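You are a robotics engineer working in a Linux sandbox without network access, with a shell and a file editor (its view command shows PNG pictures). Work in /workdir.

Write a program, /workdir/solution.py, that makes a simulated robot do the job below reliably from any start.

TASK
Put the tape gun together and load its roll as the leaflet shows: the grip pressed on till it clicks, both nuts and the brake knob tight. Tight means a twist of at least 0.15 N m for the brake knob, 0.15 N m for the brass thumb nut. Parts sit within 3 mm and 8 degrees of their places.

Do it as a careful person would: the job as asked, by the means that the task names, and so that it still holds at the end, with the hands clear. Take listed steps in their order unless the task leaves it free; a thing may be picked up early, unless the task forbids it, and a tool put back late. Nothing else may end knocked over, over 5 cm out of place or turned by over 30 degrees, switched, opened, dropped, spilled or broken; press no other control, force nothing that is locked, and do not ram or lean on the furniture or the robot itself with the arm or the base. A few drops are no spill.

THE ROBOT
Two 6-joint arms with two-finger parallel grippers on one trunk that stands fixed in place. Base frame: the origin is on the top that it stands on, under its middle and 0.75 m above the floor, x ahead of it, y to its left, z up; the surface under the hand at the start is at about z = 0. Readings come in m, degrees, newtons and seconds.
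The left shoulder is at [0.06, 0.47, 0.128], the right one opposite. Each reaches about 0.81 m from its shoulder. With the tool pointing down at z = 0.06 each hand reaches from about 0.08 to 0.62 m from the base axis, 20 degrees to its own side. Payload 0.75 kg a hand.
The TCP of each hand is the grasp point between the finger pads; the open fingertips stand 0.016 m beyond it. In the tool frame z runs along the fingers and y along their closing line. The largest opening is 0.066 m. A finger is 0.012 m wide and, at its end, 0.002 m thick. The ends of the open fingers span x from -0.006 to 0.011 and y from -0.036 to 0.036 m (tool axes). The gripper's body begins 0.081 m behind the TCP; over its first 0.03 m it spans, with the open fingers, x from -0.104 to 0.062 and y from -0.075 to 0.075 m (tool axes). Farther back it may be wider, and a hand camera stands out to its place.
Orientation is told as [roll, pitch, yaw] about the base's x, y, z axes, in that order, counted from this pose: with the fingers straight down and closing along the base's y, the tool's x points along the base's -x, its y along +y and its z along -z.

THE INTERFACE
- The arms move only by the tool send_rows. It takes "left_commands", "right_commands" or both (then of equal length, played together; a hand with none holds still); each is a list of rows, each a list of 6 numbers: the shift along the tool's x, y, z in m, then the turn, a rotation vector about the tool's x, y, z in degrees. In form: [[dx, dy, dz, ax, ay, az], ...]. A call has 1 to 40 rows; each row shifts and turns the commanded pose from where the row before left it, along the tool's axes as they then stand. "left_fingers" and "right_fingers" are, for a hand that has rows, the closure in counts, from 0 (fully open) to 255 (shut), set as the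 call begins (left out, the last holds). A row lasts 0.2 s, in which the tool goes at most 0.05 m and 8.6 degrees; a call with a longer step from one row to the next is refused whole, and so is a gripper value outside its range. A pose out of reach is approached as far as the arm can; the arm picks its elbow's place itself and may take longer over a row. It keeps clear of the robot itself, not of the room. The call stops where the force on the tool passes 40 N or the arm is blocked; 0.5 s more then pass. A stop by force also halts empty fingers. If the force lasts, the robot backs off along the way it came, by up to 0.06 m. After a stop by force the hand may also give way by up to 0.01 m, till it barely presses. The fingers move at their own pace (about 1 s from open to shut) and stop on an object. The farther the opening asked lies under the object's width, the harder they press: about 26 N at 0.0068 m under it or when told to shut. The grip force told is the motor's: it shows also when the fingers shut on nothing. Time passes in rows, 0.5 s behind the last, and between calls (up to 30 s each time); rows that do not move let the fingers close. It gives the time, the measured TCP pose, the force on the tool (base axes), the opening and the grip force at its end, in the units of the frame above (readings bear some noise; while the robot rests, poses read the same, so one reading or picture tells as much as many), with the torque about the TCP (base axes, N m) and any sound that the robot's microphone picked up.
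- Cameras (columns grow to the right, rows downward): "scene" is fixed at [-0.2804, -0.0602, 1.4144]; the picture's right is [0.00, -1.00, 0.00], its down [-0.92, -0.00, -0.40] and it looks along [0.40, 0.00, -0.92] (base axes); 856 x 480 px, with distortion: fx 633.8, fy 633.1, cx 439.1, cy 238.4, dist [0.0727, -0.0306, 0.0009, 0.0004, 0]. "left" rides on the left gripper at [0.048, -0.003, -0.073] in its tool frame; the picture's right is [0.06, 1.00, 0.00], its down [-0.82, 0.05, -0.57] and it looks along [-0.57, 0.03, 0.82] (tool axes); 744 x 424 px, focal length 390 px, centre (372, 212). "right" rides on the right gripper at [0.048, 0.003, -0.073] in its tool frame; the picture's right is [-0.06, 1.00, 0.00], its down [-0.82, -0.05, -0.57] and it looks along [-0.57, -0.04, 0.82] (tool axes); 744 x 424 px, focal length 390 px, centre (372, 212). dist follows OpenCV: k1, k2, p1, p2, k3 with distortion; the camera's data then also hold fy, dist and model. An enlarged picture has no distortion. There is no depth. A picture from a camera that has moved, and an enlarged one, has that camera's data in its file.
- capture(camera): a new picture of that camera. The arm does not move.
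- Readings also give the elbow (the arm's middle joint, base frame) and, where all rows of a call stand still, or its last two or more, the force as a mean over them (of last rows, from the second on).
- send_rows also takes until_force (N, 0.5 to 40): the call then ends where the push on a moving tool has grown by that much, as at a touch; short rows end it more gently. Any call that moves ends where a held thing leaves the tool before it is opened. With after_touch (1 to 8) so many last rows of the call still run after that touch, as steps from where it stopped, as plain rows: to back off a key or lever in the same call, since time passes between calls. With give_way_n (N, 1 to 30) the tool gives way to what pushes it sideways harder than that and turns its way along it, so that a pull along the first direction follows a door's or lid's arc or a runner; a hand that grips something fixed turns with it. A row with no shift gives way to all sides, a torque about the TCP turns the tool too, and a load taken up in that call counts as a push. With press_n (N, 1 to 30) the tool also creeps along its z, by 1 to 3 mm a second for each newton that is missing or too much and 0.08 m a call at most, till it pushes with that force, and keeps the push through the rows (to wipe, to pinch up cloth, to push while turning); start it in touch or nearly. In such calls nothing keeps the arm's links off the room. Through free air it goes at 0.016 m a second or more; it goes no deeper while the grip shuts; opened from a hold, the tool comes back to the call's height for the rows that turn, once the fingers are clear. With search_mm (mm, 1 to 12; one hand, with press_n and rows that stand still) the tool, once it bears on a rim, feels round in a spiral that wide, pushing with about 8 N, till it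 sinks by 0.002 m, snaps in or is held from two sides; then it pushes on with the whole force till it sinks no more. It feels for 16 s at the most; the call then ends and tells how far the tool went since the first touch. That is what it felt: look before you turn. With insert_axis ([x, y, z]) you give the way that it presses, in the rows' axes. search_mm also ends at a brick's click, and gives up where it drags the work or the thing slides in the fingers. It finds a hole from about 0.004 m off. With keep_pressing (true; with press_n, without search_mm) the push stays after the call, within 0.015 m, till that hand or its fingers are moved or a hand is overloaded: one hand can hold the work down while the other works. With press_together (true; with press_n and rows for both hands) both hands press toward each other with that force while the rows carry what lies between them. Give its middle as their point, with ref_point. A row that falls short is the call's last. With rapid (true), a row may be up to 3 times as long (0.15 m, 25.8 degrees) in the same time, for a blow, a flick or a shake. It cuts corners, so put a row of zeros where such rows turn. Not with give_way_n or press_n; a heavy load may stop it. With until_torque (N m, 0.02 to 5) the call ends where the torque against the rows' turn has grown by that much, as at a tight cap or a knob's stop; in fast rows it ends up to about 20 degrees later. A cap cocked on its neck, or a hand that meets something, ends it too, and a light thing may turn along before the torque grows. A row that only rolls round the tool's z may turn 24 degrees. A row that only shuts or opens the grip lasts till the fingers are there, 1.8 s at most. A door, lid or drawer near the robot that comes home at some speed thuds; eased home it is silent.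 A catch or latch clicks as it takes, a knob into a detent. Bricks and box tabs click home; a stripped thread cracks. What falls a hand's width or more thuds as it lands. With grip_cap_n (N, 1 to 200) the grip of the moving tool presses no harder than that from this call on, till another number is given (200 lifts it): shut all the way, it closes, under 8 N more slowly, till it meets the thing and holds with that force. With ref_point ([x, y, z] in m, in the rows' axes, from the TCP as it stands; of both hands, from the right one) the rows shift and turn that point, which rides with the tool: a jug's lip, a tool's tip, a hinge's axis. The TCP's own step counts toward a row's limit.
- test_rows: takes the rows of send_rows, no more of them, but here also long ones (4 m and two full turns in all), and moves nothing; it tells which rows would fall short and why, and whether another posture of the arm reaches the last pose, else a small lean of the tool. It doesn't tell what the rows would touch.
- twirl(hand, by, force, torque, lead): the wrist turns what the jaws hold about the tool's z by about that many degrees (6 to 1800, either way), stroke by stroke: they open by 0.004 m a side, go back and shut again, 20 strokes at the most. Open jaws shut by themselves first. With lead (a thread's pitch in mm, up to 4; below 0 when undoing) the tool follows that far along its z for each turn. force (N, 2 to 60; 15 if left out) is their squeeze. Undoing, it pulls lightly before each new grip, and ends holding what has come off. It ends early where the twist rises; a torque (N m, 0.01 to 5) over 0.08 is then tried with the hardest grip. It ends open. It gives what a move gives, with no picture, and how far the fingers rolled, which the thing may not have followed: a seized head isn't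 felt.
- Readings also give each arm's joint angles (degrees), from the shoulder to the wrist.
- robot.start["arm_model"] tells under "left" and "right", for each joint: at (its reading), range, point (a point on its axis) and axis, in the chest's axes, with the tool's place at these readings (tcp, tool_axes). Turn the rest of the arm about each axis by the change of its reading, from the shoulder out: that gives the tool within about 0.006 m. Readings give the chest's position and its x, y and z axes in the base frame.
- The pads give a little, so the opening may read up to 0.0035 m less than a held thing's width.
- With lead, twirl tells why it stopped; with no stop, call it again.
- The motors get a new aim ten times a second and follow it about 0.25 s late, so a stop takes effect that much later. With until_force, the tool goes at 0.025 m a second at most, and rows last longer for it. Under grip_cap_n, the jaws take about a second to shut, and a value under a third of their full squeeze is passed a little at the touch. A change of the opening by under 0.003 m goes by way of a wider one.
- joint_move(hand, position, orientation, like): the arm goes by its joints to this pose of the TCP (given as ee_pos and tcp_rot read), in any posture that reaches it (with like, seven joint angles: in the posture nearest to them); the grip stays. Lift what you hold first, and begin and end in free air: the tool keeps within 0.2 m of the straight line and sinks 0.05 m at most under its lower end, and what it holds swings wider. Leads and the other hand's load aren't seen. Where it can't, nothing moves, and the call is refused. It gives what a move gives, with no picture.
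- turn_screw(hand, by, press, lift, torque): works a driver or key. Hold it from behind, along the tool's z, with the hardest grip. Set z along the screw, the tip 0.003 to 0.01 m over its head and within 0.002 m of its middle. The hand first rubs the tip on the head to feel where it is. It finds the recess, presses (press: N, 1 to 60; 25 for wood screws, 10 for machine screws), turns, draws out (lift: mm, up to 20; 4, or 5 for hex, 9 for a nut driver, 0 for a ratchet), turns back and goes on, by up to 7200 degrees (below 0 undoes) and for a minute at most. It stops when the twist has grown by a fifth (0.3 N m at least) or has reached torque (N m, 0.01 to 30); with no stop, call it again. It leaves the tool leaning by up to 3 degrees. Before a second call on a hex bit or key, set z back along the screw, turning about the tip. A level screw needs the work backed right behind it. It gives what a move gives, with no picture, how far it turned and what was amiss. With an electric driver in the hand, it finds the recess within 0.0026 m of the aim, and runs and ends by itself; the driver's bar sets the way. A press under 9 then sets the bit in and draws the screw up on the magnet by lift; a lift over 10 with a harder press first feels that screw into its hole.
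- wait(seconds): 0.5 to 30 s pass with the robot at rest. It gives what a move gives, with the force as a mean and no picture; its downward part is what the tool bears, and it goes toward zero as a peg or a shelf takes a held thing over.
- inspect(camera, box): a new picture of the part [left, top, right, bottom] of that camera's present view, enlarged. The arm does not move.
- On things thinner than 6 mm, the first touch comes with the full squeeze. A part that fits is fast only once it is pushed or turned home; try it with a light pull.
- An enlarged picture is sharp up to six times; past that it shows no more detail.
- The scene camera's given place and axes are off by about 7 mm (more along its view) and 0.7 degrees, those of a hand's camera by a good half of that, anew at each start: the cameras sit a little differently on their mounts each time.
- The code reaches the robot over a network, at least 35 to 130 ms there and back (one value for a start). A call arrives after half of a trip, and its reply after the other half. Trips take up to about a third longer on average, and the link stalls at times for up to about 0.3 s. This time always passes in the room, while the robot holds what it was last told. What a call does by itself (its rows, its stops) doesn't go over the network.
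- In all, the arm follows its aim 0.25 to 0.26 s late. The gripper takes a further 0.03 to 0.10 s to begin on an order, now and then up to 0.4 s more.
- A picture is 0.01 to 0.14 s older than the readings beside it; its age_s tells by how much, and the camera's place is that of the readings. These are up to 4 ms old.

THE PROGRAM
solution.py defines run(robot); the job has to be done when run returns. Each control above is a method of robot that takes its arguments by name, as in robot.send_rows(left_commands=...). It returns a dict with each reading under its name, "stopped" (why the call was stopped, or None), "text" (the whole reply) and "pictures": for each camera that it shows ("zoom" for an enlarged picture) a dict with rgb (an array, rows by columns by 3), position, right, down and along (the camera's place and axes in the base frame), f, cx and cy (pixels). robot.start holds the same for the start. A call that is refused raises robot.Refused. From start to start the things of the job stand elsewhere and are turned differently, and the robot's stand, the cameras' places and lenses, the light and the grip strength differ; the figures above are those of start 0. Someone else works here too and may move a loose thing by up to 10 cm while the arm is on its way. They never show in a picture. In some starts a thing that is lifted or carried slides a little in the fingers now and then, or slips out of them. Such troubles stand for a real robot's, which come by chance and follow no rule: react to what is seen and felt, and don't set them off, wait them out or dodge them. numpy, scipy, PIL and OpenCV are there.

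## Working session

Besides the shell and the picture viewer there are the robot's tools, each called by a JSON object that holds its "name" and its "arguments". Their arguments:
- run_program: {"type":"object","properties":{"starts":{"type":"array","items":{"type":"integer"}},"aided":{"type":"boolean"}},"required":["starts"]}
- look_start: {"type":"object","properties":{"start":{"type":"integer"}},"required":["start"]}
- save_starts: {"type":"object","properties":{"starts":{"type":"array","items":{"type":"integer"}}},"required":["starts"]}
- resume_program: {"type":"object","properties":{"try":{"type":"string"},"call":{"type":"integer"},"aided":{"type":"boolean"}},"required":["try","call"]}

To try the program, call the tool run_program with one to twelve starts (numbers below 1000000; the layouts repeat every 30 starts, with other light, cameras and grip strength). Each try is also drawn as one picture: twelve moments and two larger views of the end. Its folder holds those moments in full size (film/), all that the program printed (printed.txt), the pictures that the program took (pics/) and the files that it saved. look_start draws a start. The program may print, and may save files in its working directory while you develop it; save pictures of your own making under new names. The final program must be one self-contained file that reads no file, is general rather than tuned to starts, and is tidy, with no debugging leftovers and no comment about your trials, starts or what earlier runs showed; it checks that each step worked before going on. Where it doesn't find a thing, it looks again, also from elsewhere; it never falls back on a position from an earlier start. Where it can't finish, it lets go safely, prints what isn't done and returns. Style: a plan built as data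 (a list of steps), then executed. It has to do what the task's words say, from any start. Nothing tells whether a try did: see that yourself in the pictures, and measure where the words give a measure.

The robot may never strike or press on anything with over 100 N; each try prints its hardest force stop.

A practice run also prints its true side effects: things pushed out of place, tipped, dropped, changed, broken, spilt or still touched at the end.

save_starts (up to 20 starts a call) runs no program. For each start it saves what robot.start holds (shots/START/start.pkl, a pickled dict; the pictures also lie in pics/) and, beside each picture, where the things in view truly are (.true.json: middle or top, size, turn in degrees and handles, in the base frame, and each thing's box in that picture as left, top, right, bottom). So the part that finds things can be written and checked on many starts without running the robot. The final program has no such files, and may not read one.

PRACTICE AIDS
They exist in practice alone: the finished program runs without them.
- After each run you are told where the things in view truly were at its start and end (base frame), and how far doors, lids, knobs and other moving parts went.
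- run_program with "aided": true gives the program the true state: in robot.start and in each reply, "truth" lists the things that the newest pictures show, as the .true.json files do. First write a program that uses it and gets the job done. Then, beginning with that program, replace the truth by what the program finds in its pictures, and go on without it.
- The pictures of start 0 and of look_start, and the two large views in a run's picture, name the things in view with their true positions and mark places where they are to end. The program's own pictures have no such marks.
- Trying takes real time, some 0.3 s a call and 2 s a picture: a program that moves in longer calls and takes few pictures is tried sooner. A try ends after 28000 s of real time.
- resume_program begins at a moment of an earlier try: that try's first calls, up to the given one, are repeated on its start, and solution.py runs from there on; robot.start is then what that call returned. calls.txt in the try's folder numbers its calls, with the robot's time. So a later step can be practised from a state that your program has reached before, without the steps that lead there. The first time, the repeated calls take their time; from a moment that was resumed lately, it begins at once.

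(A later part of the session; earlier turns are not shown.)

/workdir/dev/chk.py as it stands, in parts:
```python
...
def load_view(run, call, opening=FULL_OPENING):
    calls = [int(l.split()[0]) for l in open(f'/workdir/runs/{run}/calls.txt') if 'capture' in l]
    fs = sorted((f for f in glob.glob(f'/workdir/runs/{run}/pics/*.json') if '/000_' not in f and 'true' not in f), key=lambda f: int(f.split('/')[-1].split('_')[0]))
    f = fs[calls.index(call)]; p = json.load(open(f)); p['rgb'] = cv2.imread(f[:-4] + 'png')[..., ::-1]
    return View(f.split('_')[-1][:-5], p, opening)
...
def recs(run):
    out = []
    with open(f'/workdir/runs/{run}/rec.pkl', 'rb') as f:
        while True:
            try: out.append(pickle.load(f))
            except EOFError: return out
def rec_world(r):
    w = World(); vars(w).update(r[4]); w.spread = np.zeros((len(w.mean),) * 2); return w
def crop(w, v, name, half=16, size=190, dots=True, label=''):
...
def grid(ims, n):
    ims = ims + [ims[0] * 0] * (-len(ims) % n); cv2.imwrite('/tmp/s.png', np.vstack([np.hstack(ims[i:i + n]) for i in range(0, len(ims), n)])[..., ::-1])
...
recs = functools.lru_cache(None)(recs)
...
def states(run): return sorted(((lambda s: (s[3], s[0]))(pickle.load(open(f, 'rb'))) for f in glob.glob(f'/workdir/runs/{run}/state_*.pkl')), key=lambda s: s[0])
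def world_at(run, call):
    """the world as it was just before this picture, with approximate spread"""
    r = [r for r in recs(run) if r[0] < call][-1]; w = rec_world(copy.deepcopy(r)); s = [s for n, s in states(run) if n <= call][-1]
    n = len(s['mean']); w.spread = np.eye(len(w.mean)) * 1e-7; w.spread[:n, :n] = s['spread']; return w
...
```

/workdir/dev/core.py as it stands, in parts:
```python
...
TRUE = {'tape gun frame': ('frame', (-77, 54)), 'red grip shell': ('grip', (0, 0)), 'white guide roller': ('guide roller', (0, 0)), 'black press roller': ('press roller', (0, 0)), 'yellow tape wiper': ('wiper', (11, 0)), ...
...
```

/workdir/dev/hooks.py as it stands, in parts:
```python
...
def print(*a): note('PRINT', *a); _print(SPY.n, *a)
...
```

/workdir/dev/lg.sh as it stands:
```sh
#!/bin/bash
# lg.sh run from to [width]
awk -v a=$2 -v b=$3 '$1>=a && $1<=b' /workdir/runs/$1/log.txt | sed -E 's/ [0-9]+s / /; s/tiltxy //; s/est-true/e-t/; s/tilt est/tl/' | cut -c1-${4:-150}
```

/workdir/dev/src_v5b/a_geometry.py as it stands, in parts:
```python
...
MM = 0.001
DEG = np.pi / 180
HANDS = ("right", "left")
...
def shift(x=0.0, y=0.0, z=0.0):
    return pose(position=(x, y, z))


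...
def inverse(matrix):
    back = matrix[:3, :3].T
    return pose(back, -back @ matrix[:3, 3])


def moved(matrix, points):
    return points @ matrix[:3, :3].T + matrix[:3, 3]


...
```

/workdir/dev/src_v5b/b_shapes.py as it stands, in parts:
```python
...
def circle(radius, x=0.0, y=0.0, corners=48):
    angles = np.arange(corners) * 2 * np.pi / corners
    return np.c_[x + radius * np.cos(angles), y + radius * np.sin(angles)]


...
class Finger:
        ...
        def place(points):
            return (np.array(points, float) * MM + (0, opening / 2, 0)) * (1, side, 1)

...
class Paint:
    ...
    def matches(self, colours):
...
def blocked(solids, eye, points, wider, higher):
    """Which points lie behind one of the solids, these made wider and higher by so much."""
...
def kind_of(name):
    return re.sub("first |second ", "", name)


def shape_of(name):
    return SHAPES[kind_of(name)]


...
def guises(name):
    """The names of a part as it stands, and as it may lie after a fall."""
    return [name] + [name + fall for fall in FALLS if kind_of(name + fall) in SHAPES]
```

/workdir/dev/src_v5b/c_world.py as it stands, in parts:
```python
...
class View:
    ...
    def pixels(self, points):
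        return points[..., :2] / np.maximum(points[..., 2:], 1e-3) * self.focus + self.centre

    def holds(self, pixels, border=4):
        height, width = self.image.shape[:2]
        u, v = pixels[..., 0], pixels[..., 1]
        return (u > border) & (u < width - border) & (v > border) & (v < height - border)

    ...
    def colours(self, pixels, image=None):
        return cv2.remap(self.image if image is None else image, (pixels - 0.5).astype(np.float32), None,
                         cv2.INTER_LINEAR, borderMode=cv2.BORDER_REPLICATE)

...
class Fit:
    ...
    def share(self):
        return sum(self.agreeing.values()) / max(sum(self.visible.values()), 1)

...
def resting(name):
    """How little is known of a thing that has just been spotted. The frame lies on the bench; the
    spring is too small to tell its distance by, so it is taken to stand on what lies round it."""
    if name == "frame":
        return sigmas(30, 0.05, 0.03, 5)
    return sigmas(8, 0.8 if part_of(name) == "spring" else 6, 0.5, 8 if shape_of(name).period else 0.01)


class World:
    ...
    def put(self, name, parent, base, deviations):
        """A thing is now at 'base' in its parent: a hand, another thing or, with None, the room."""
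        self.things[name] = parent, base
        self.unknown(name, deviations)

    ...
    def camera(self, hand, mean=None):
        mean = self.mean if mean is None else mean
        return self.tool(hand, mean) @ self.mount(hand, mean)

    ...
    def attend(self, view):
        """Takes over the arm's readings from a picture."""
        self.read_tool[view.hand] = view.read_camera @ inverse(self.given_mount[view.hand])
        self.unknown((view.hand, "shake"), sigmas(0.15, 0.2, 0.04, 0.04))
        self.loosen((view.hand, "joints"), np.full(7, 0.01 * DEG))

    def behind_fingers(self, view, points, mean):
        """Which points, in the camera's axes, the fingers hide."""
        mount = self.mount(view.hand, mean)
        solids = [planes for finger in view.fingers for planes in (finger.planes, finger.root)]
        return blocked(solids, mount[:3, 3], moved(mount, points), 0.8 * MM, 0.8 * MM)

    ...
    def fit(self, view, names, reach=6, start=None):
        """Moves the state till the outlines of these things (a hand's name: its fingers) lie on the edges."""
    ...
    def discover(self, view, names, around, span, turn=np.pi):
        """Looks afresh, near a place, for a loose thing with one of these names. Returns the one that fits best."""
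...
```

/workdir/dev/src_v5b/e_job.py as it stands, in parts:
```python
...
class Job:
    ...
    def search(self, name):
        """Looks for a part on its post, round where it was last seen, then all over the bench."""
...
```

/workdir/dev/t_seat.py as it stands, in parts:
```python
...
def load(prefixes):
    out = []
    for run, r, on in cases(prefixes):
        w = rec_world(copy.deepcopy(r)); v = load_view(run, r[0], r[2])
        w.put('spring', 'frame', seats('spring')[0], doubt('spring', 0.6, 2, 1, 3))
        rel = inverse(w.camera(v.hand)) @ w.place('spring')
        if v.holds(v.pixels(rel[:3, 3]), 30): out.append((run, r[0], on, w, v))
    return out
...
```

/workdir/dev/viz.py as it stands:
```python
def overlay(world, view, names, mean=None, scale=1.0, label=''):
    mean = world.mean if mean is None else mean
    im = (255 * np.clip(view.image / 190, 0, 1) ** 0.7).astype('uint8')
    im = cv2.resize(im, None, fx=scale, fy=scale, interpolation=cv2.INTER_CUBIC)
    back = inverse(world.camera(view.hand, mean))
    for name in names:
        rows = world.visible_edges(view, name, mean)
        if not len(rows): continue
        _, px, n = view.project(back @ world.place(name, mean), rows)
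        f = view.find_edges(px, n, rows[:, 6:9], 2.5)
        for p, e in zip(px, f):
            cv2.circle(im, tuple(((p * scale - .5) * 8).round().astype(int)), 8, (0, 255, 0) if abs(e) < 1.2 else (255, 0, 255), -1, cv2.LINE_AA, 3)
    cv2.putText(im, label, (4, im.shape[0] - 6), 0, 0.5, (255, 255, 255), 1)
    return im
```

View /tmp/s.png

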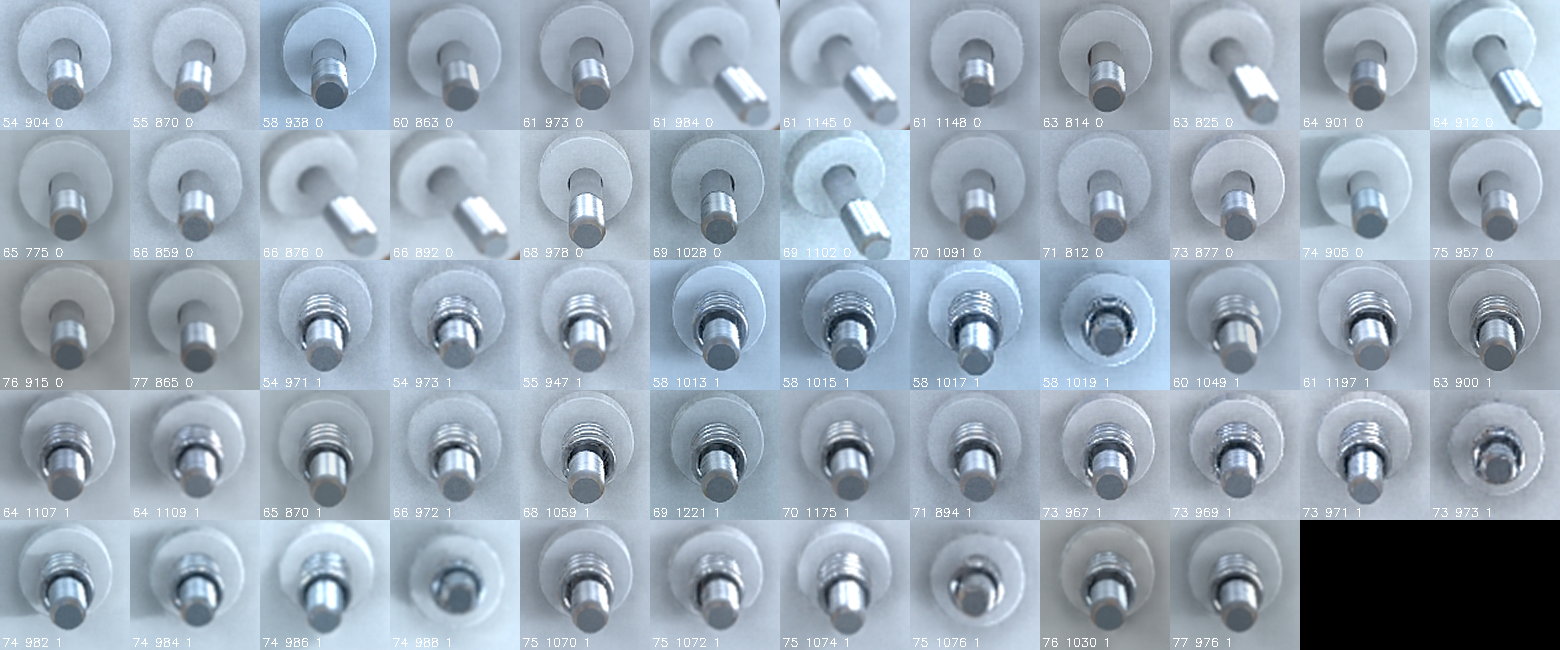

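```bash
cd /workdir; cat > dev/t_seat2.py <<'E'
exec(open('/workdir/dev/t_seat.py').read().split("if __name__")[0])
C = load(sys.argv[1:])
def measure(w, v, radii, zs, margin):
    back = inverse(w.camera(v.hand)); F = back @ w.place('frame')
    pts = np.vstack([np.c_[circle(r), np.full(48, 70.8 + z)] for r in radii for z in zs]) * MM
    pts = pts[~blocked(shape_of('frame').solids, inverse(F)[:3, 3], pts, margin * MM, 2 * MM)]
    if len(pts) < 10: return -1
    g = v.colours(v.pixels(moved(F, pts))[None])[0].mean(1)
    return g.std() / g.mean()
for radii, zs, margin in [((5, 5.7, 6.4), (11,), 1), ((5, 6), (11,), 1.5), ((5, 6), (6, 9, 11), 1.5), ((5, 6), (11,), 2), ((5,6), (8, 11), 1), ((5, 5.5, 6), (10, 12), 1.0)]:
    m = np.array([measure(w, v, radii, zs, margin) for _, _, _, w, v in C]); on = np.array([c[2] for c in C])
    print(radii, zs, margin, 'neg', np.sort(m[~on])[[0, len(m[~on]) // 2, -4, -3, -2, -1]].round(2).tolist(), 'pos', np.sort(m[on])[[0, 1, 2, 3, len(m[on]) // 2, -1]].round(2).tolist(), len(m))
E
python3 dev/t_seat2.py 031 028 025 023 020
```

```text
(5, 5.7, 6.4) (11,) 1 neg [0.10000000149011612, 0.12999999523162842, 0.20000000298023224, 0.20999999344348907, 0.20999999344348907, 0.2199999988079071] pos [0.07999999821186066, 0.10000000149011612, 0.1599999964237213, 0.3700000047683716, 0.49000000953674316, 0.6100000143051147] 78
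(5, 6) (11,) 1.5 neg [0.07999999821186066, 0.14000000059604645, 0.20999999344348907, 0.20999999344348907, 0.20999999344348907, 0.2199999988079071] pos [0.07999999821186066, 0.10000000149011612, 0.15000000596046448, 0.17000000178813934, 0.3400000035762787, 0.5400000214576721] 78
(5, 6) (6, 9, 11) 1.5 neg [0.07999999821186066, 0.1599999964237213, 0.20999999344348907, 0.20999999344348907, 0.20999999344348907, 0.2199999988079071] pos [0.11999999731779099, 0.12999999523162842, 0.17000000178813934, 0.23000000417232513, 0.3499999940395355, 0.5400000214576721] 78
(5, 6) (11,) 2 neg [0.09000000357627869, 0.15000000596046448, 0.20999999344348907, 0.2199999988079071, 0.2199999988079071, 0.2199999988079071] pos [0.07999999821186066, 0.10000000149011612, 0.12999999523162842, 0.14000000059604645, 0.3199999928474426, 0.5699999928474426] 78
(5, 6) (8, 11) 1 neg [0.09000000357627869, 0.14000000059604645, 0.20000000298023224, 0.2199999988079071, 0.2199999988079071, 0.23000000417232513] pos [0.09000000357627869, 0.10999999940395355, 0.1899999976158142, 0.3100000023841858, 0.46000000834465027, 0.6200000047683716] 78
(5, 5.5, 6) (10, 12) 1.0 neg [0.09000000357627869, 0.12999999523162842, 0.1899999976158142, 0.20999999344348907, 0.20999999344348907, 0.23000000417232513] pos [0.07999999821186066, 0.10000000149011612, 0.15000000596046448, 0.33000001311302185, 0.47999998927116394, 0.6700000166893005] 78
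```

```bash
cd /workdir; cat >> dev/t_seat2.py <<'E'
m = np.array([measure(w, v, (5, 5.7, 6.4), (11,), 1) for _, _, _, w, v in C])
order = list(np.argsort(np.where(on, m, 9))[:8]) + list(np.argsort(np.where(on, 9, -m))[:8])
ims = []
for k in order:
    run, n, o, w, v = C[k]; im = crop(w, v, 'spring', 16, 200, False, f'{run[:3]}_{run[-2:]} {n} {int(o)} {m[k]:.2f}')
    back = inverse(w.camera(v.hand)); F = back @ w.place('frame')
    pts = np.vstack([np.c_[circle(r), np.full(48, 70.8 + 11)] for r in (5, 6.4)]) * MM
    pts = pts[~blocked(shape_of('frame').solids, inverse(F)[:3, 3], pts, 1 * MM, 2 * MM)]
    c = moved(back @ w.place('spring'), np.array([[0, 0, shape_of('spring').height / 2]]))[0]; p = v.pixels(c); kk = 100 / (16 * MM * v.focus / c[2])
    for q in v.pixels(moved(F, pts)): cv2.circle(im, tuple((((q - p) * kk + 100) * 8).round().astype(int)), 6, (255, 0, 0), -1, cv2.LINE_AA, 3)
    ims.append(im)
grid(ims, 8)
E
python3 dev/t_seat2.py 031 028 025 023 020 >/dev/null
```

```text
(no output)
```

View /tmp/s.png

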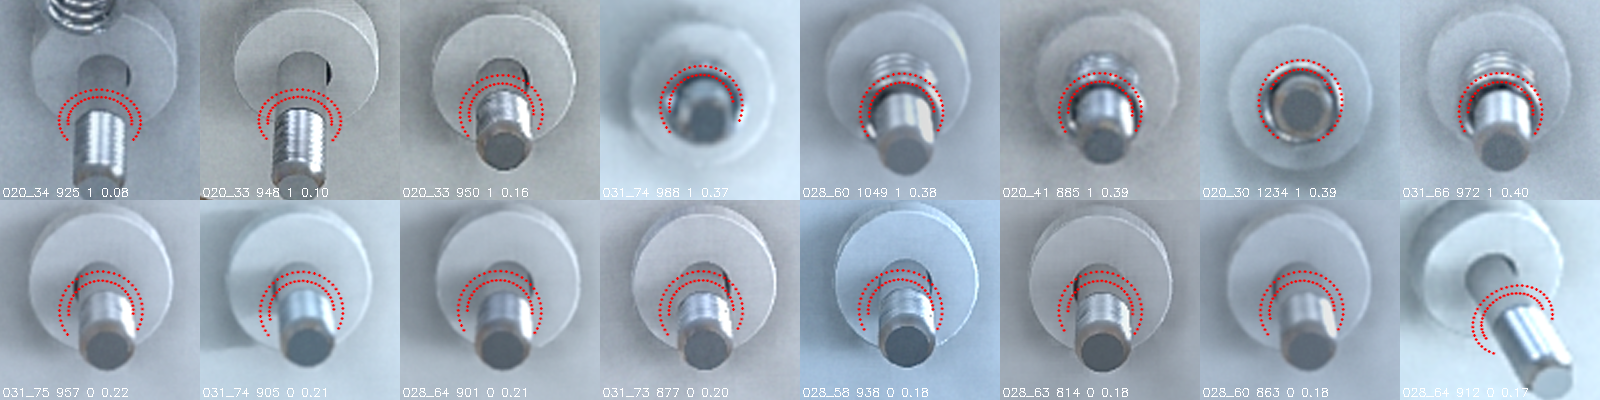

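```bash
cd /workdir; dev/lg.sh 031_start66 860 905 170 | grep -v "in frame\|frame in"; echo; dev/lg.sh 031_start69 1029 1115 170 | grep -v "in frame\|frame in\|travel" | head -60; grep -n "spring" runs/031_start69/log.txt | head -12 | cut -c1-170
```

```text
860 travel left [220. 360. 240.] yaw -0 floor 121 miss [-2. -1.8 2.7]
861 travel right [169.5 -351.2 187.6] yaw -0 floor 51 miss [-0.1 0. -1.5]
862 discover right spring True 0.94/47 [188.3 -334.3 7.9] e-t [-3.7 -0.3 -0.1] tl 0.1 true 0 yaw -93.0
862 discover right knob True 1.00/57 [189.8 -280.8 6.9] e-t [-3.2 -0.8 -1.1] tl 0.1 true 0 yaw -93.0
863 travel right [186.2 -328.9 90.1] yaw -0 floor 50 miss [-0.7 1.3 -1.2]
864 discover right spring True 0.90/45 [188.8 -334.4 7.8] e-t [-3.2 -0.4 -0.2] tl 0.2 true 0 yaw -93.0
865 travel right [191.1 -329.1 90.1] yaw -50 floor 50 miss [1.5 0.9 3.5]
866 discover right spring True 0.76/38 [189.7 -334.6 7.9] e-t [-2.3 -0.6 -0.1] tl 0.1 true 0 yaw -93.0
867 travel right [192.6 -335.3 75.7] yaw -15 floor 50 miss [1.3 0. 2.5]
868 discover right spring False [0.68/34] 
868 PRINT put the brake spring on: the spring is not where it was
871 fingers 77.8 -> 65.8 0.1
872 lift 40 z 129.7 push -8.1
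873 fingers 66.0 -> 65.8 0.0
875 travel right [241.1 19.9 169.9] yaw 0 floor 102 miss [-0.7 -0.3 5.5]
876 track right fits 2 frame 0.94/68, grip 0.93/57, guide roller 1.00/17, press roller 0.76/19, wiper 1.00/78, side bar 0.66/55, first nut 0.91/66, second nut 0.96/69, ro
877 travel right [159.3 -325.8 187.6] yaw -0 floor 107 miss [-2.2 -1.4 3.4]
878 discover right spring True 0.76/38 [188.3 -334.4 8.] e-t [-3.7 -0.4 -0.] tl 0.1 true 0 yaw -93.0
878 discover right knob True 1.00/69 [242. -311.5 5.8] e-t [-2. -0.5 -2.2] tl 0.0 true 0 yaw -97.0
879 travel right [186.1 -329. 90.1] yaw -0 floor 50 miss [-1.2 -0.7 -0.7]
880 discover right spring True 0.88/44 [189. -334.4 7.5] e-t [-3. -0.4 -0.5] tl 0.2 true 0 yaw -93.0
881 travel right [191.1 -329.2 90.1] yaw -50 floor 49 miss [0.9 0.4 3.2]
882 discover right spring True 0.88/44 [189.8 -334.6 7.6] e-t [-2.2 -0.6 -0.4] tl 0.1 true 0 yaw -93.0
883 travel right [192.4 -333.1 75.4] yaw 30 floor 50 miss [0.7 1.3 3.]
884 discover right spring False [0.54/27] 
884 PRINT put the brake spring on: the spring is not where it was
887 fingers 77.8 -> 65.8 0.0
888 lift 40 z 128.9 push -7.7
889 fingers 66.0 -> 65.8 0.1
891 travel right [240.3 20.2 169.9] yaw 0 floor 101 miss [-0.9 2.1 7.5]
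892 track right fits 2 frame 0.94/68, grip 0.91/57, guide roller 1.00/18, press roller 0.75/20, wiper 0.99/72, side bar 0.62/52, first nut 0.92/67, second nut 0.97/70, ro
893 travel right [159.3 -325.8 187.6] yaw -0 floor 107 miss [-1.4 -2.5 3.7]
894 discover right spring True 0.86/43 [188.6 -334.2 8.] e-t [-3.4 -0.2 -0.] tl 0.1 true 0 yaw -93.0
895 travel right [186.4 -328.8 90.1] yaw -0 floor 50 miss [-0.3 0.5 -0.]
896 discover right spring True 0.92/46 [188.9 -334.3 7.6] e-t [-3.1 -0.3 -0.4] tl 0.2 true 0 yaw -93.0
897 travel right [191.3 -329. 90.1] yaw -50 floor 49 miss [0.6 0.5 3.4]
898 discover right spring True 0.92/46 [190.2 -334.3 7.6] e-t [-1.8 -0.3 -0.4] tl 0.1 true 0 yaw -93.0
899 travel right [191.7 -336.9 75.4] yaw -60 floor 50 miss [0.7 0.8 2.8]
900 discover right spring True 0.86/43 [189.7 -334.9 7.9] e-t [-2.3 -0.9 -0.1] tl 0.2 true 0 yaw -93.0
901 approach miss [-1.4 -0.6 -4.4] turn [-0.4 0.8 -0.1] push 1.6 aside [-0.7 0.1] w 65.8 F [0. -0.2 2.1]
902 track right fits 1 spring 0.71/35, right 0.68/53
902 spring in None [190.1 -335.2 7.5] [-0. 0.2] yaw -60.0 e-t [-1.9 -1.2 -0.5] tl 0.2 true 0 yaw -93.0
903 fingers 26.0 -> 25.8 0.0
904 approach miss [0.4 0.3 -0.1] turn [-0.3 0.1 -0.1] push 1.3 aside [-0.1 0.6] w 25.8 F [-0.4 1.3 1.4]

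1031 discover right spring False [None] 
1033 discover right spring False [None] 
1035 discover right spring False [None] 
1037 discover right spring False [None] 
1039 discover right spring False [None] 
1041 discover right spring False [None] 
1044 discover left spring False [None] 
1046 discover left spring False [None] 
1048 discover left spring False [None] 
1050 discover left spring False [None] 
1052 discover left spring False [None] 
1054 discover left spring False [None] 
1057 discover right spring False [0.49/24] 
1060 discover left spring False [None] 
1063 discover right spring False [None] 
1065 discover right spring False [None] 
1067 discover right spring False [None] 
1069 discover right spring False [0.42/21] 
1071 discover right spring False [None] 
1073 discover right spring False [None] 
1076 discover left spring False [None] 
1078 discover left spring False [0.00/0] 
1080 discover left spring False [None] 
1082 discover left spring False [None] 
1084 discover left spring False [0.00/0] 
1086 discover left spring False [None] 
1089 discover right spring False [0.00/0] 
1092 discover left spring False [None] 
1092 PRINT put the brake spring on: the spring is nowhere to be seen
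1094 fingers 78.0 -> 66.0 0.1
1095 lift 40 z 190.2 push -10.2
1096 fingers 66.0 -> 66.0 0.0
1102 track right fits 2 frame 1.00/71, grip 0.98/57, ~guide roller 1.00/14, press roller 0.86/21, wiper 1.00/78, side bar 0.72/59, first nut 0.92/66, second nut 0.96/62, 
1104 discover right spring False [0.28/12, 0.31/16] 
1106 discover right spring False [None, 0.41/25] 
1108 discover right spring False [None, None] 
1110 discover right spring False [None, None] 
1112 discover right spring False [None, None] 
1114 discover right spring False [None, 0.49/30] 
39:17 45s discover right spring False [None] 
73:32 81s discover left spring False [None] 
884:1028 1572s STEP 17 put the brake spring on
887:1031 1578s discover right spring False [None] 
889:1033 1581s discover right spring False [None] 
891:1035 1584s discover right spring False [None] 
893:1037 1586s discover right spring False [None] 
895:1039 1589s discover right spring False [None] 
897:1041 1592s discover right spring False [None] 
900:1044 1599s discover left spring False [None] 
902:1046 1601s discover left spring False [None] 
904:1048 1605s discover left spring False [None] 
```

```bash
cd /workdir; dev/lg.sh 031_start69 1114 1170 170 | grep -v "in frame\|frame in" | head -30; grep -h -A3 "brake spring" runs/031_start69/printed.txt | head; python3 - <<'E'
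exec(open('/workdir/dev/chk.py').read())
R = recs('031_start69')
for r in R:
    t = [t for t in r[5] if t['name'] == 'brake spring']
    if t: print(r[0], t[0]['centre'], t[0].get('tilt')); break
for r in R[::-1]:
    t = [t for t in r[5] if t['name'] == 'brake spring']
    if t and t[0]['centre'][2] < 0.03: print(r[0], t[0]['centre'], t[0].get('tilt')); break
E
```

```text
1114 discover right spring False [None, 0.49/30] 
1115 travel right [220. -360. 240.] yaw -0 floor 93 miss [0.2 -3.8 4.4]
1116 travel left [168.5 65.6 187.8] yaw -0 floor 102 miss [-2.2 -2.7 5.5]
1117 discover left spring False [None, None] 
1118 travel left [308.5 65.6 187.8] yaw -0 floor 120 miss [2.7 -1.9 6.5]
1119 discover left spring False [None, None] 
1120 travel left [168.5 215.6 187.8] yaw -0 floor 120 miss [-0.4 -0.9 7.1]
1121 discover left spring False [None, None] 
1122 travel left [308.5 215.6 187.8] yaw -0 floor 90 miss [2.3 -2.8 6.8]
1123 discover left spring False [None, None] 
1124 travel left [168.5 355.6 187.8] yaw -0 floor 84 miss [-2.3 2.9 1.4]
1125 discover left spring False [0.28/12, 0.30/18] 
1126 travel left [308.5 355.6 187.8] yaw -0 floor 50 miss [2.2 0.8 4.4]
1127 discover left spring False [None, None] 
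1128 travel left [220. 360. 240.] yaw -0 floor 50 miss [-2.1 3.4 4.7]
1129 travel right [2.1 -230.9 187.5] yaw -0 floor 51 miss [1. 1. 1.2]
1130 discover right spring on its side True 0.74/45 [171.6 -343.2 8.1] e-t [-4.4 0.8 0.1] tl 0.0 true 0 yaw -88.0
1131 travel right [162.8 -337.4 91.2] yaw -0 floor 51 miss [1.8 1.1 2.2]
1132 discover right spring False [None, 0.52/32] 
1133 travel right [170.4 -332.7 91.2] yaw -50 floor 49 miss [0.1 -0.1 2.4]
1134 discover right spring False [None, 0.46/28] 
1135 travel right [161.1 -344.5 91.2] yaw 40 floor 50 miss [1.2 2.4 1.2]
1136 discover right spring False [None, 0.49/30] 
1137 travel right [220. -360. 240.] yaw -0 floor 49 miss [2. -0.1 6.]
1138 travel left [8.5 235.6 187.8] yaw -0 floor 51 miss [-1.1 -3.3 5.2]
1139 discover left spring False [None, None] 
1140 travel left [220. 360. 240.] yaw -0 floor 51 miss [5.2 -3.3 6.1]
1141 travel right [187. -332.9 138.3] yaw -50 floor 52 miss [0.8 1.6 -1.8]
1142 discover right spring True 0.75/37 [172.5 -342.5 7.9] e-t [-3.5 1.5 -0.1] tl 0.0 true 0 yaw -88.0
1143 travel right [163.6 -336.7 91.] yaw -0 floor 50 miss [3.2 0.9 1.5]
1092 put the brake spring on: the spring is nowhere to be seen
1394 done, t 2182 first nut twist 0.18 second nut twist 0.20 knob twist 0.28
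5 [0.179, -0.342, 0.014] 0
1182 [0.178, -0.013, 0.006] 0
```

```bash
cd /workdir; cat > /tmp/a.py <<'E'
exec(open('/workdir/dev/chk.py').read())
run = '031_start69'; ims = []
for n in (17, 1031, 1035, 1063, 1067, 1104, 1106, 1130, 1132, 1134, 1136, 1142):
    w = world_at(run, n); v = load_view(run, n); w.attend(v)
    w.put('spring', None, shift(0.1725, -0.3427, 0.008), resting('spring'))
    rel = inverse(w.camera(v.hand)) @ w.place('spring')
    if not v.holds(v.pixels(rel[:3, 3])): continue
    paint = shape_of('spring').paint
    ring = np.c_[circle(paint.radius, corners=6), np.full(6, paint.z)] * MM
    col = v.colours(v.pixels(moved(rel, ring))[None])[0]; logs = np.log(col + 3)
    print(n, paint.matches(col), (logs.mean(-1) - np.log(80)).round(1), (logs[:, 0] - logs[:, 1] + 0.1).round(2).tolist(), (logs[:, 2] - logs[:, 1] - 0.1).round(2).tolist())
    ims.append(crop(w, v, 'spring', 22, 260, True, str(n)))
grid(ims, 6)
E
python3 /tmp/a.py
```

```text
Traceback (most recent call last):
  File "/tmp/a.py", line 4, in <module>
    w = world_at(run, n); v = load_view(run, n); w.attend(v)
  File "<string>", line 37, in world_at
ValueError: could not broadcast input array from shape (92,92) into shape (44,44)
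```

```bash
cd /workdir; sed -i 's/(17, 1031/(1031/' /tmp/a.py; python3 /tmp/a.py
```

```text
1031 [ True  True  True  True  True  True] [ 0.3 -0.2 -0.1  0.4 -0.1 -0. ] [-0.03999999910593033, -0.05999999865889549, -0.11999999731779099, -0.07000000029802322, -0.03999999910593033, -0.10999999940395355] [0.0, 0.019999999552965164, 0.05999999865889549, 0.009999999776482582, -0.07999999821186066, 0.009999999776482582]
1035 [False False False False False False] [-0.9 -1.  -1.2 -1.1 -1.  -1.2] [0.07000000029802322, 0.009999999776482582, -0.03999999910593033, -0.1599999964237213, 0.0, -0.10999999940395355] [0.019999999552965164, -0.019999999552965164, -0.019999999552965164, -0.029999999329447746, -0.019999999552965164, -0.009999999776482582]
1063 [ True  True  True  True  True  True] [ 0.  -0.  -0.   0.4 -0.1  0. ] [-0.09000000357627869, -0.10999999940395355, -0.11999999731779099, -0.009999999776482582, -0.09000000357627869, -0.05000000074505806] [0.029999999329447746, 0.019999999552965164, 0.07999999821186066, -0.019999999552965164, -0.019999999552965164, 0.009999999776482582]
1067 [ True  True False False  True  True] [-0.2 -0.2 -0.1 -0.6 -0.1 -0.1] [-0.029999999329447746, -0.05000000074505806, -0.17000000178813934, -0.11999999731779099, -0.07000000029802322, -0.07999999821186066] [-0.07999999821186066, -0.0, -0.0, 0.019999999552965164, 0.009999999776482582, 0.0]
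1104 [ True  True  True  True  True  True] [ 0.4 -0.2 -0.   0.8 -0.2 -0.1] [-0.05999999865889549, -0.09000000357627869, -0.09000000357627869, -0.009999999776482582, -0.07000000029802322, -0.09000000357627869] [-0.009999999776482582, -0.0, 0.019999999552965164, -0.03999999910593033, -0.11999999731779099, 0.029999999329447746]
1130 [ True  True  True  True  True  True] [ 0.2  0.   0.5  0.5 -0.1  0.2] [-0.05000000074505806, -0.03999999910593033, -0.07000000029802322, -0.019999999552965164, -0.10000000149011612, -0.10000000149011612] [-0.03999999910593033, 0.0, 0.009999999776482582, -0.009999999776482582, -0.009999999776482582, -0.009999999776482582]
1132 [ True False  True False  True  True] [ 0.5 -0.6 -0.   1.1 -0.2 -0.1] [-0.07000000029802322, -0.17000000178813934, -0.14000000059604645, 0.05000000074505806, -0.019999999552965164, -0.10000000149011612] [0.019999999552965164, 0.05999999865889549, 0.09000000357627869, -0.07000000029802322, -0.05000000074505806, 0.029999999329447746]
1134 [ True  True  True  True  True  True] [ 0.8 -0.1  0.3  0.4 -0.4 -0. ] [0.0, -0.09000000357627869, -0.09000000357627869, -0.009999999776482582, -0.009999999776482582, -0.10999999940395355] [-0.05999999865889549, 0.05000000074505806, -0.0, -0.05000000074505806, -0.07000000029802322, 0.03999999910593033]
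1136 [ True  True  True  True  True  True] [ 0.  -0.3 -0.4  0.4 -0.2 -0.2] [-0.10000000149011612, -0.05000000074505806, -0.03999999910593033, -0.07999999821186066, -0.05000000074505806, -0.019999999552965164] [0.029999999329447746, -0.019999999552965164, -0.029999999329447746, -0.009999999776482582, -0.03999999910593033, -0.10999999940395355]
1142 [ True  True  True  True  True  True] [ 0.2 -0.1 -0.1  0.4 -0.3 -0. ] [-0.05000000074505806, -0.07999999821186066, -0.14000000059604645, -0.05999999865889549, -0.10999999940395355, -0.10000000149011612] [0.009999999776482582, 0.05999999865889549, 0.03999999910593033, -0.009999999776482582, -0.03999999910593033, 0.019999999552965164]
```

View /tmp/s.png

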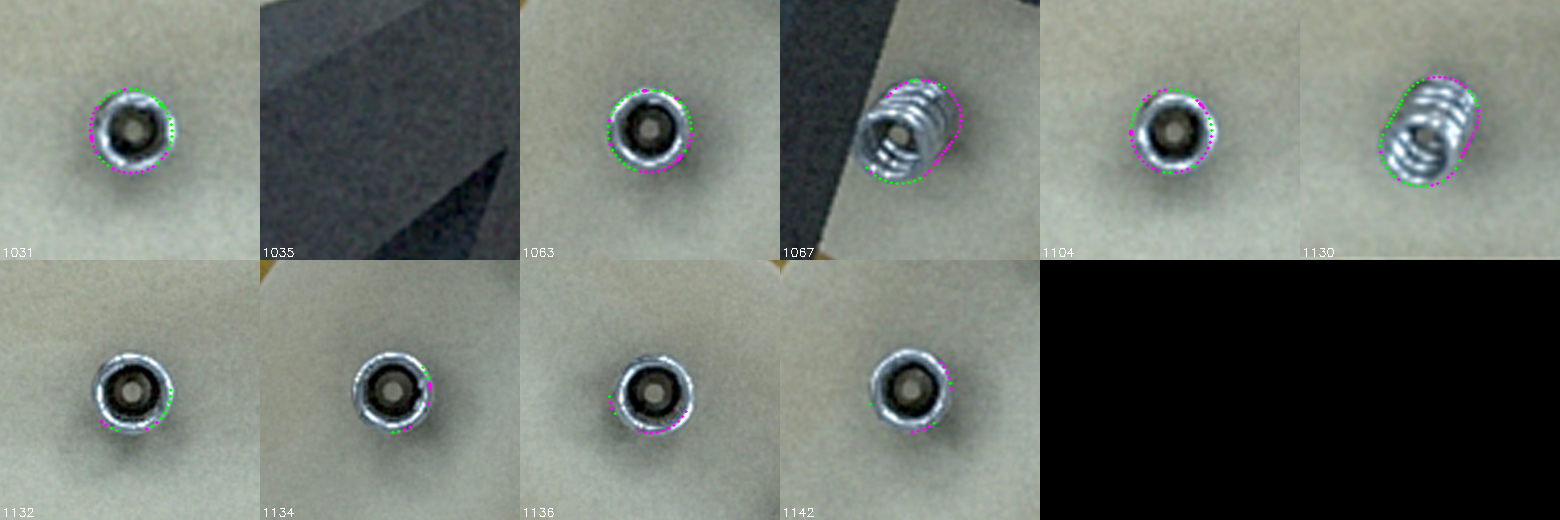

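```bash
cd /workdir; cat dev/t_pick.py; cat dev/t_guise.py; cat > /tmp/a.py <<'E'
exec(open('/workdir/dev/chk.py').read())
ims = []
for run in sorted(r for r in os.listdir('/workdir/runs') if r.startswith('031')):
    seen = set()
    for r in recs(run):
        th = r[4]['things']
        if 'spring' in r[3] and th['spring'][0] is None and r[0] not in seen:
            seen.add(r[0]); w = rec_world(copy.deepcopy(r)); v = load_view(run, r[0], r[2])
            eye = (inverse(w.place('spring')) @ w.camera(v.hand))[:3, 3]; a = np.arctan2(np.hypot(*eye[:2]), eye[2]) / DEG
            ims.append((a, crop(w, v, 'spring', 13, 130, False, f'{run[-2:]} {r[0]} {a:.0f} {eye[2]/MM:.0f}')))
ims.sort(key=lambda e: e[0]); print(len(ims))
grid([i for a, i in ims][:96], 12)
E
python3 /tmp/a.py
```

```text
exec(open('/workdir/dev/chk.py').read())
for kind in sys.argv[1].split(','):
    res=[];bad=[]
    for run,call,name,around,old in pick_cases(kind,[r for r in sorted(os.listdir('/workdir/runs')) if r[:3] in sys.argv[2]]):
        w=world_at(run,call); v=load_view(run,call); w.attend(v)
        if shape_of(name).period:
            r=[r for r in recs(run) if r[0]>=call and name in r[4]['things']]
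            if not r: continue
            around=upright(around[:3,3],heading(rec_world(r[0]).place(name)))
        w.things.pop(name,None)
        if w.discover(v,[name],around,.02,15*DEG):
            P=w.place(name); f=w.fit(v,[name],3); g=w.things[name][1][2,3]
            res.append((f.share(),(P[2,3]/MM+4)%8-4))
            if abs(res[-1][1])>2.5: bad.append(f'z{run[-2:]}:{call}={res[-1][1]:.1f}/g{g/MM:.0f}')
        else: bad.append(f'{run[-2:]}:{call}({old[0]})')
    res=np.array(res); print(kind,len(res),'share',np.sort(res[:,0])[[0,len(res)//2]],'z %.1f sd %.1f'%(res[:,1].mean(),res[:,1].std()),*bad[:9])
exec(open('/workdir/dev/chk.py').read())
kind=sys.argv[1]; ims=[]; tab=[]
for run,call,name,around,old in pick_cases(kind,[r for r in sorted(os.listdir('/workdir/runs')) if r[:3] in sys.argv[2]]):
    v=load_view(run,call); res=[]; ws=[]
    r=[r for r in recs(run) if r[0]>=call][:1]
    if not r: continue
    c=[t for t in r[0][5] if TRUE[t['name']][0]==kind]
    t=min(c,key=lambda t:np.linalg.norm(np.array(t['centre'][:2])-around[:2,3])) if c else {}
    for g in guises(name):
        w=world_at(run,call); w.attend(v); w.things.pop(name,None)
        ok=w.discover(v,[g],around,.02); res.append(w.fit(v,[g],3).share() if ok else 0); ws.append((w,g) if ok else None)
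    tilt=t.get('tilt') or 0; tab.append((tilt,*res))
    if tilt>20 or max(res[1:])>res[0]-0.12:
        print(run[-2:],call,'tilt',tilt,np.round(res,2))
        if any(ws): ims+= [crop(*(x or next(filter(None,ws)))[:1],v,(x or next(filter(None,ws)))[1],half=20,dots=bool(x),label=f'{run[-2:]}:{call} {s:.2f} t{tilt:.0f}') for x,s in zip(ws,res)]
tab=np.array(tab); up=tab[tab[:,0]<20]; print(len(up),'upright: margin pct',np.percentile(up[:,1]-up[:,2:].max(1),[0,2,10,50]))
if ims: grid(ims[:45],9)
94
```

View /tmp/s.png

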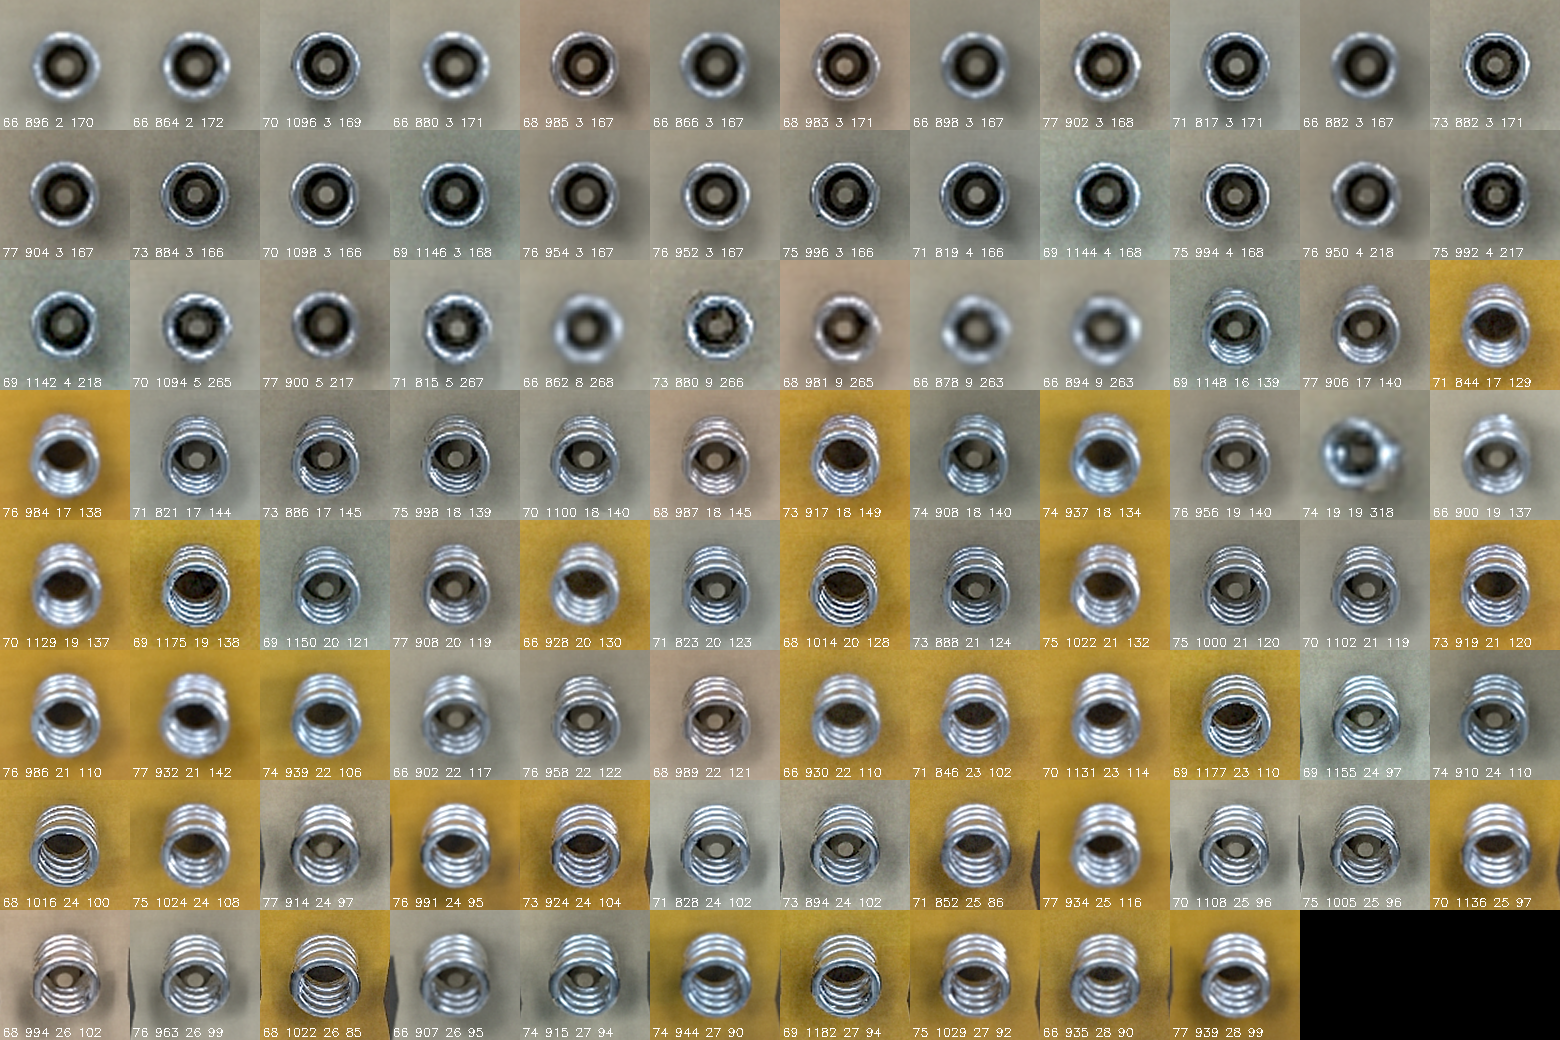

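```bash
cd /workdir; cat dev/sub.py; cat dev/core.py | head -40; cat dev/t_hand.py; cat > dev/t_find.py <<'E'
"""t_find.py name prefixes: how often a part is discovered in the wide views (survey, search) that hold it"""
exec(open('/workdir/dev/chk.py').read())
from multiprocessing import Pool
name = sys.argv[1]; label = [k for k, v in TRUE.items() if v[0] == kind_of(name)][0]
def one(run):
    out = []
    try: L = open(f'/workdir/runs/{run}/log.txt').read().split('\n'); R = recs(run)
    except Exception: return out
    T = [t for r in R for t in r[5] if t['name'] == label]
    if not T: return out
    T = T[0]; spot = np.array([*T['centre'][:2], 0.008]); calls = []
    touched = min([r[0] for r in R if name in r[4]['things'] and r[4]['things'][name][0] in HANDS] + [1e9]) - 8
    moved_at = min([r[0] for r in R for t in r[5] if t['name'] == label and np.linalg.norm(np.array(t['centre'][:2]) - spot[:2]) > 0.003] + [1e9]) - 1
    for a, b in zip(L, L[1:]):
        m = re.match(r'(\d+) \d+s +discover', b); t = re.search(r'travel \w+ \[(.*?)\]', a)
        if m and t and int(m[1]) < min(touched, moved_at): calls.append(int(m[1]))
    for n in dict.fromkeys(calls):
        r = [r for r in R if r[0] <= n][-1]; w = rec_world(copy.deepcopy(r)); s = [s for k, s in states(run) if k <= n][-1]
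        k = min(len(s['mean']), len(w.mean)); w.spread = np.eye(len(w.mean)) * 1e-7; w.spread[:k, :k] = s['spread'][:k, :k]
        v = load_view(run, n); w.attend(v)
        for g in guises(name): w.things.pop(g, None)
        p = moved(inverse(w.camera(v.hand)), spot[None]); 
        if not v.holds(v.pixels(p), 25)[0] or w.behind_fingers(v, p + np.array([[0, 0, 0], [.01, 0, 0], [-.01, 0, 0], [0, .01, 0], [0, -.01, 0]]), w.mean).any(): continue
        eye = w.camera(v.hand)[:3, 3] - spot
        if np.linalg.norm(eye) > 0.42: continue
        got = w.discover(v, guises(name) if len(sys.argv) > 3 else [name], shift(*spot + (0.02, -0.01, 0)), 0.12)
        ok = got and np.linalg.norm(w.place(got)[:2, 3] - spot[:2]) < 0.012
        out.append((run, n, np.linalg.norm(eye) / MM, np.arctan2(np.hypot(*eye[:2]), eye[2]) / DEG, 0 if not got else 1 if ok and got == name else -1 if not ok else -2, w.fit(v, [got], 3).share() if got else 0))
    return out
with Pool(os.cpu_count()) as P: res = sum(P.map(one, [r for r in sorted(os.listdir('/workdir/runs')) if r[:3] in sys.argv[2]]), [])
a = np.array([r[2:] for r in res])
for lo, hi in ((0, 200), (200, 300), (300, 420)):
    for a0, a1 in ((0, 12), (12, 27), (27, 60)):
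        s = a[(a[:, 0] >= lo) & (a[:, 0] < hi) & (a[:, 1] >= a0) & (a[:, 1] < a1)]
        if len(s): print(f'dist {lo}-{hi} angle {a0}-{a1}: n {len(s)} found {(s[:, 2] == 1).sum()} elsewhere {(s[:, 2] == -1).sum()} wrong guise {(s[:, 2] == -2).sum()} share {np.median(s[s[:, 2] == 1, 3]) if (s[:, 2] == 1).any() else 0:.2f}')
print([f'{r[0][:3]}_{r[0][-2:]}:{r[1]}' for r in res if r[4] < 0 or (r[4] == 0 and r[2] < 200)])
E
nproc; time python3 dev/t_find.py spring 031,028,025,023,020
```

```text
def sub(path, *pairs):
    path='/workdir/dev/'+path; s=open(path).read()
    for a,b in pairs:
        assert s.count(a)==1, (s.count(a), a)
        s=s.replace(a,b)
    open(path,'w').write(s)
def between(path, first, last, new):
    path='/workdir/dev/'+path; s=open(path).read(); assert s.count(first)==1,(s.count(first),first)
    a=s.index(first); b=s.index(last,a+1) if last else len(s); open(path,'w').write(s[:a]+new+s[b:])
import glob, pickle, json, os, sys, time
for _f in sorted(glob.glob('/workdir/dev/src/*.py')) + ['/workdir/dev/viz.py']: exec(compile(open(_f).read(), _f, 'exec'))
sys.path.insert(0, '/workdir/dev')
from sheet import sheet
np.set_printoptions(precision=2, suppress=True, linewidth=200)
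def read_pose(r, h): return pose(Rotation.from_euler('xyz', r[h + '_tcp_rot'], degrees=True).as_matrix(), r[h + '_ee_pos']) @ DOWN
TRUE = {'tape gun frame': ('frame', (-77, 54)), 'red grip shell': ('grip', (0, 0)), 'white guide roller': ('guide roller', (0, 0)), 'black press roller': ('press roller', (0, 0)), 'yellow tape wiper': ('wiper', (11, 0)), 'blue side bar': ('side bar', (5, -10)), 'brass thumb nut': ('nut', (0, 0)), 'green brake washer': ('washer', (0, 0)), 'orange roll hub': ('hub', (0, 0)), 'brown tape roll': ('roll', (0, 0)), 'white retaining disc': ('disc', (0, 0)), 'brake spring': ('spring', (0, 0)), 'brake knob': ('knob', (0, 0))}
def truth_poses(truth):
    out = {}
    for t in truth:
        if t['name'] in TRUE:
            n, o = TRUE[t['name']]
            if n == 'nut': n = 'second nut' if 'first nut' in out else 'first nut'
            out[n] = upright((*t['centre'][:2], t['foot_top_z'][0]), t['yaw'] * DEG) @ shift(o[0] * MM, o[1] * MM)
    return out
"""replays the in-hand looks of one kind of part"""
exec(open('/workdir/dev/chk.py').read())
ALL=[f'020_start{s}' for s in range(30,42)]+[f'025_start{s}' for s in range(42,54)]+[f'028_start{s}' for s in range(54,66)]
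def carries(kind, runs=ALL):
    for run in runs:
        caps=[int(l.split()[0]) for l in open(f'/workdir/runs/{run}/calls.txt') if 'capture' in l]
        closed=False; cur=None; name=hand=None
        for l in open(f'/workdir/runs/{run}/log.txt'):
            if not l[0].isdigit(): continue
            n=int(l.split()[0]); m=re.match(r'\d+ \d+s +track (\w+) fits \d+ ~?(.*?) \d',l)
            if m and cur is None: hand,name=m[1],m[2]
            if ' fingers ' in l: closed=' fingers 0.0' in l; width=float(l.split()[-2])*MM if closed else width if cur else 0
            if cur and (' fingers ' in l or 'left the tool' in l or 'has slipped' in l):
                if kind_of(cur[0])==kind: yield run,*cur[:2],cur[3],[c for c in caps if cur[2]<c<=n]
                cur=None
            if re.search(r' lift 25 ',l) and closed and cur is None: cur=name,hand,n,width
def replay(run,name,hand,width,calls,hold,ims=None):
    out=[]; base=inverse(hold.grasps()[0]); mean=np.zeros(6); spread=np.diag(doubt(name,0.8,0.8,1.2,2)**2)
    for c in calls:
        w=world_at(run,c); w.spread*=0; v=load_view(run,c,width); w.read_tool[hand]=v.read_camera@inverse(w.given_mount[hand]); w.things[name]=hand,base; s=w.slots[name]; w.mean[s]=mean; w.spread[np.ix_(s,s)]=spread
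        class A: opening=width; view=staticmethod(lambda: v)
        j=Job.__new__(Job); j.world=w; j.arms={hand:A}
        try: j.sight_load(hand,name); ok=True
        except Trouble: ok=False
        mean,spread=w.mean[s],w.spread[np.ix_(s,s)]; f=w.fit(v,[name],3); L=w.local(name); out.append((c,ok,f.share(),*((L-base)[:3,3]/MM),lean(L)/DEG))
        if ims is not None: ims[c]=crop(w,v,name,half=1.5*SHAPES[kind_of(name)].radius/MM+4,label=f'{run[-2:]}:{c} {f.share():.2f}')
    return out
if __name__=='__main__':
    kind=sys.argv[1]; show=[]; tot=[]
    for run,name,hand,width,calls in carries(kind,[r for r in ALL if r[:3] in sys.argv[2]]):
        if not calls: continue
        ims={}; o=replay(run,name,hand,width,calls,Hold(24,3.5,along=0) if kind=='nut' else Hold(14,3),ims); a=np.array(o,float); tot.append(a)
        odd=not a[:,1].all() or np.ptp(a[:,3])>0.7 or np.abs(a[:,3]).max()>1.2 or np.abs(a[:,5]).max()>2 or a[:,6].max()>3.5
        if odd: print(run[-2:],calls[0],'ok',a[:,1].astype(int),'sh',a[:,2].min().round(2),'x',a[:,3].round(1),'z',a[:,5].round(1),'tilt',a[:,6].max().round(1)); show.append(ims[int(a[a[:,2].argmin(),0])])
    a=np.vstack(tot); print(len(tot),'carries',len(a),'looks; failed',int((a[:,1]==0).sum()),'share pct',np.percentile(a[:,2],[0,5,25,50]))
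    if show: grid(show[:24],8)
2
dist 0-200 angle 12-27: n 5 found 5 elsewhere 0 wrong guise 0 share 0.92
dist 0-200 angle 27-60: n 1 found 1 elsewhere 0 wrong guise 0 share 0.69
dist 200-300 angle 0-12: n 5 found 4 elsewhere 0 wrong guise 0 share 0.86
dist 200-300 angle 27-60: n 2 found 0 elsewhere 0 wrong guise 0 share 0.00
dist 300-420 angle 12-27: n 48 found 7 elsewhere 1 wrong guise 0 share 0.74
['031_74:19']
real	0m7.700s
user	0m11.374s
sys	0m0.818s
```

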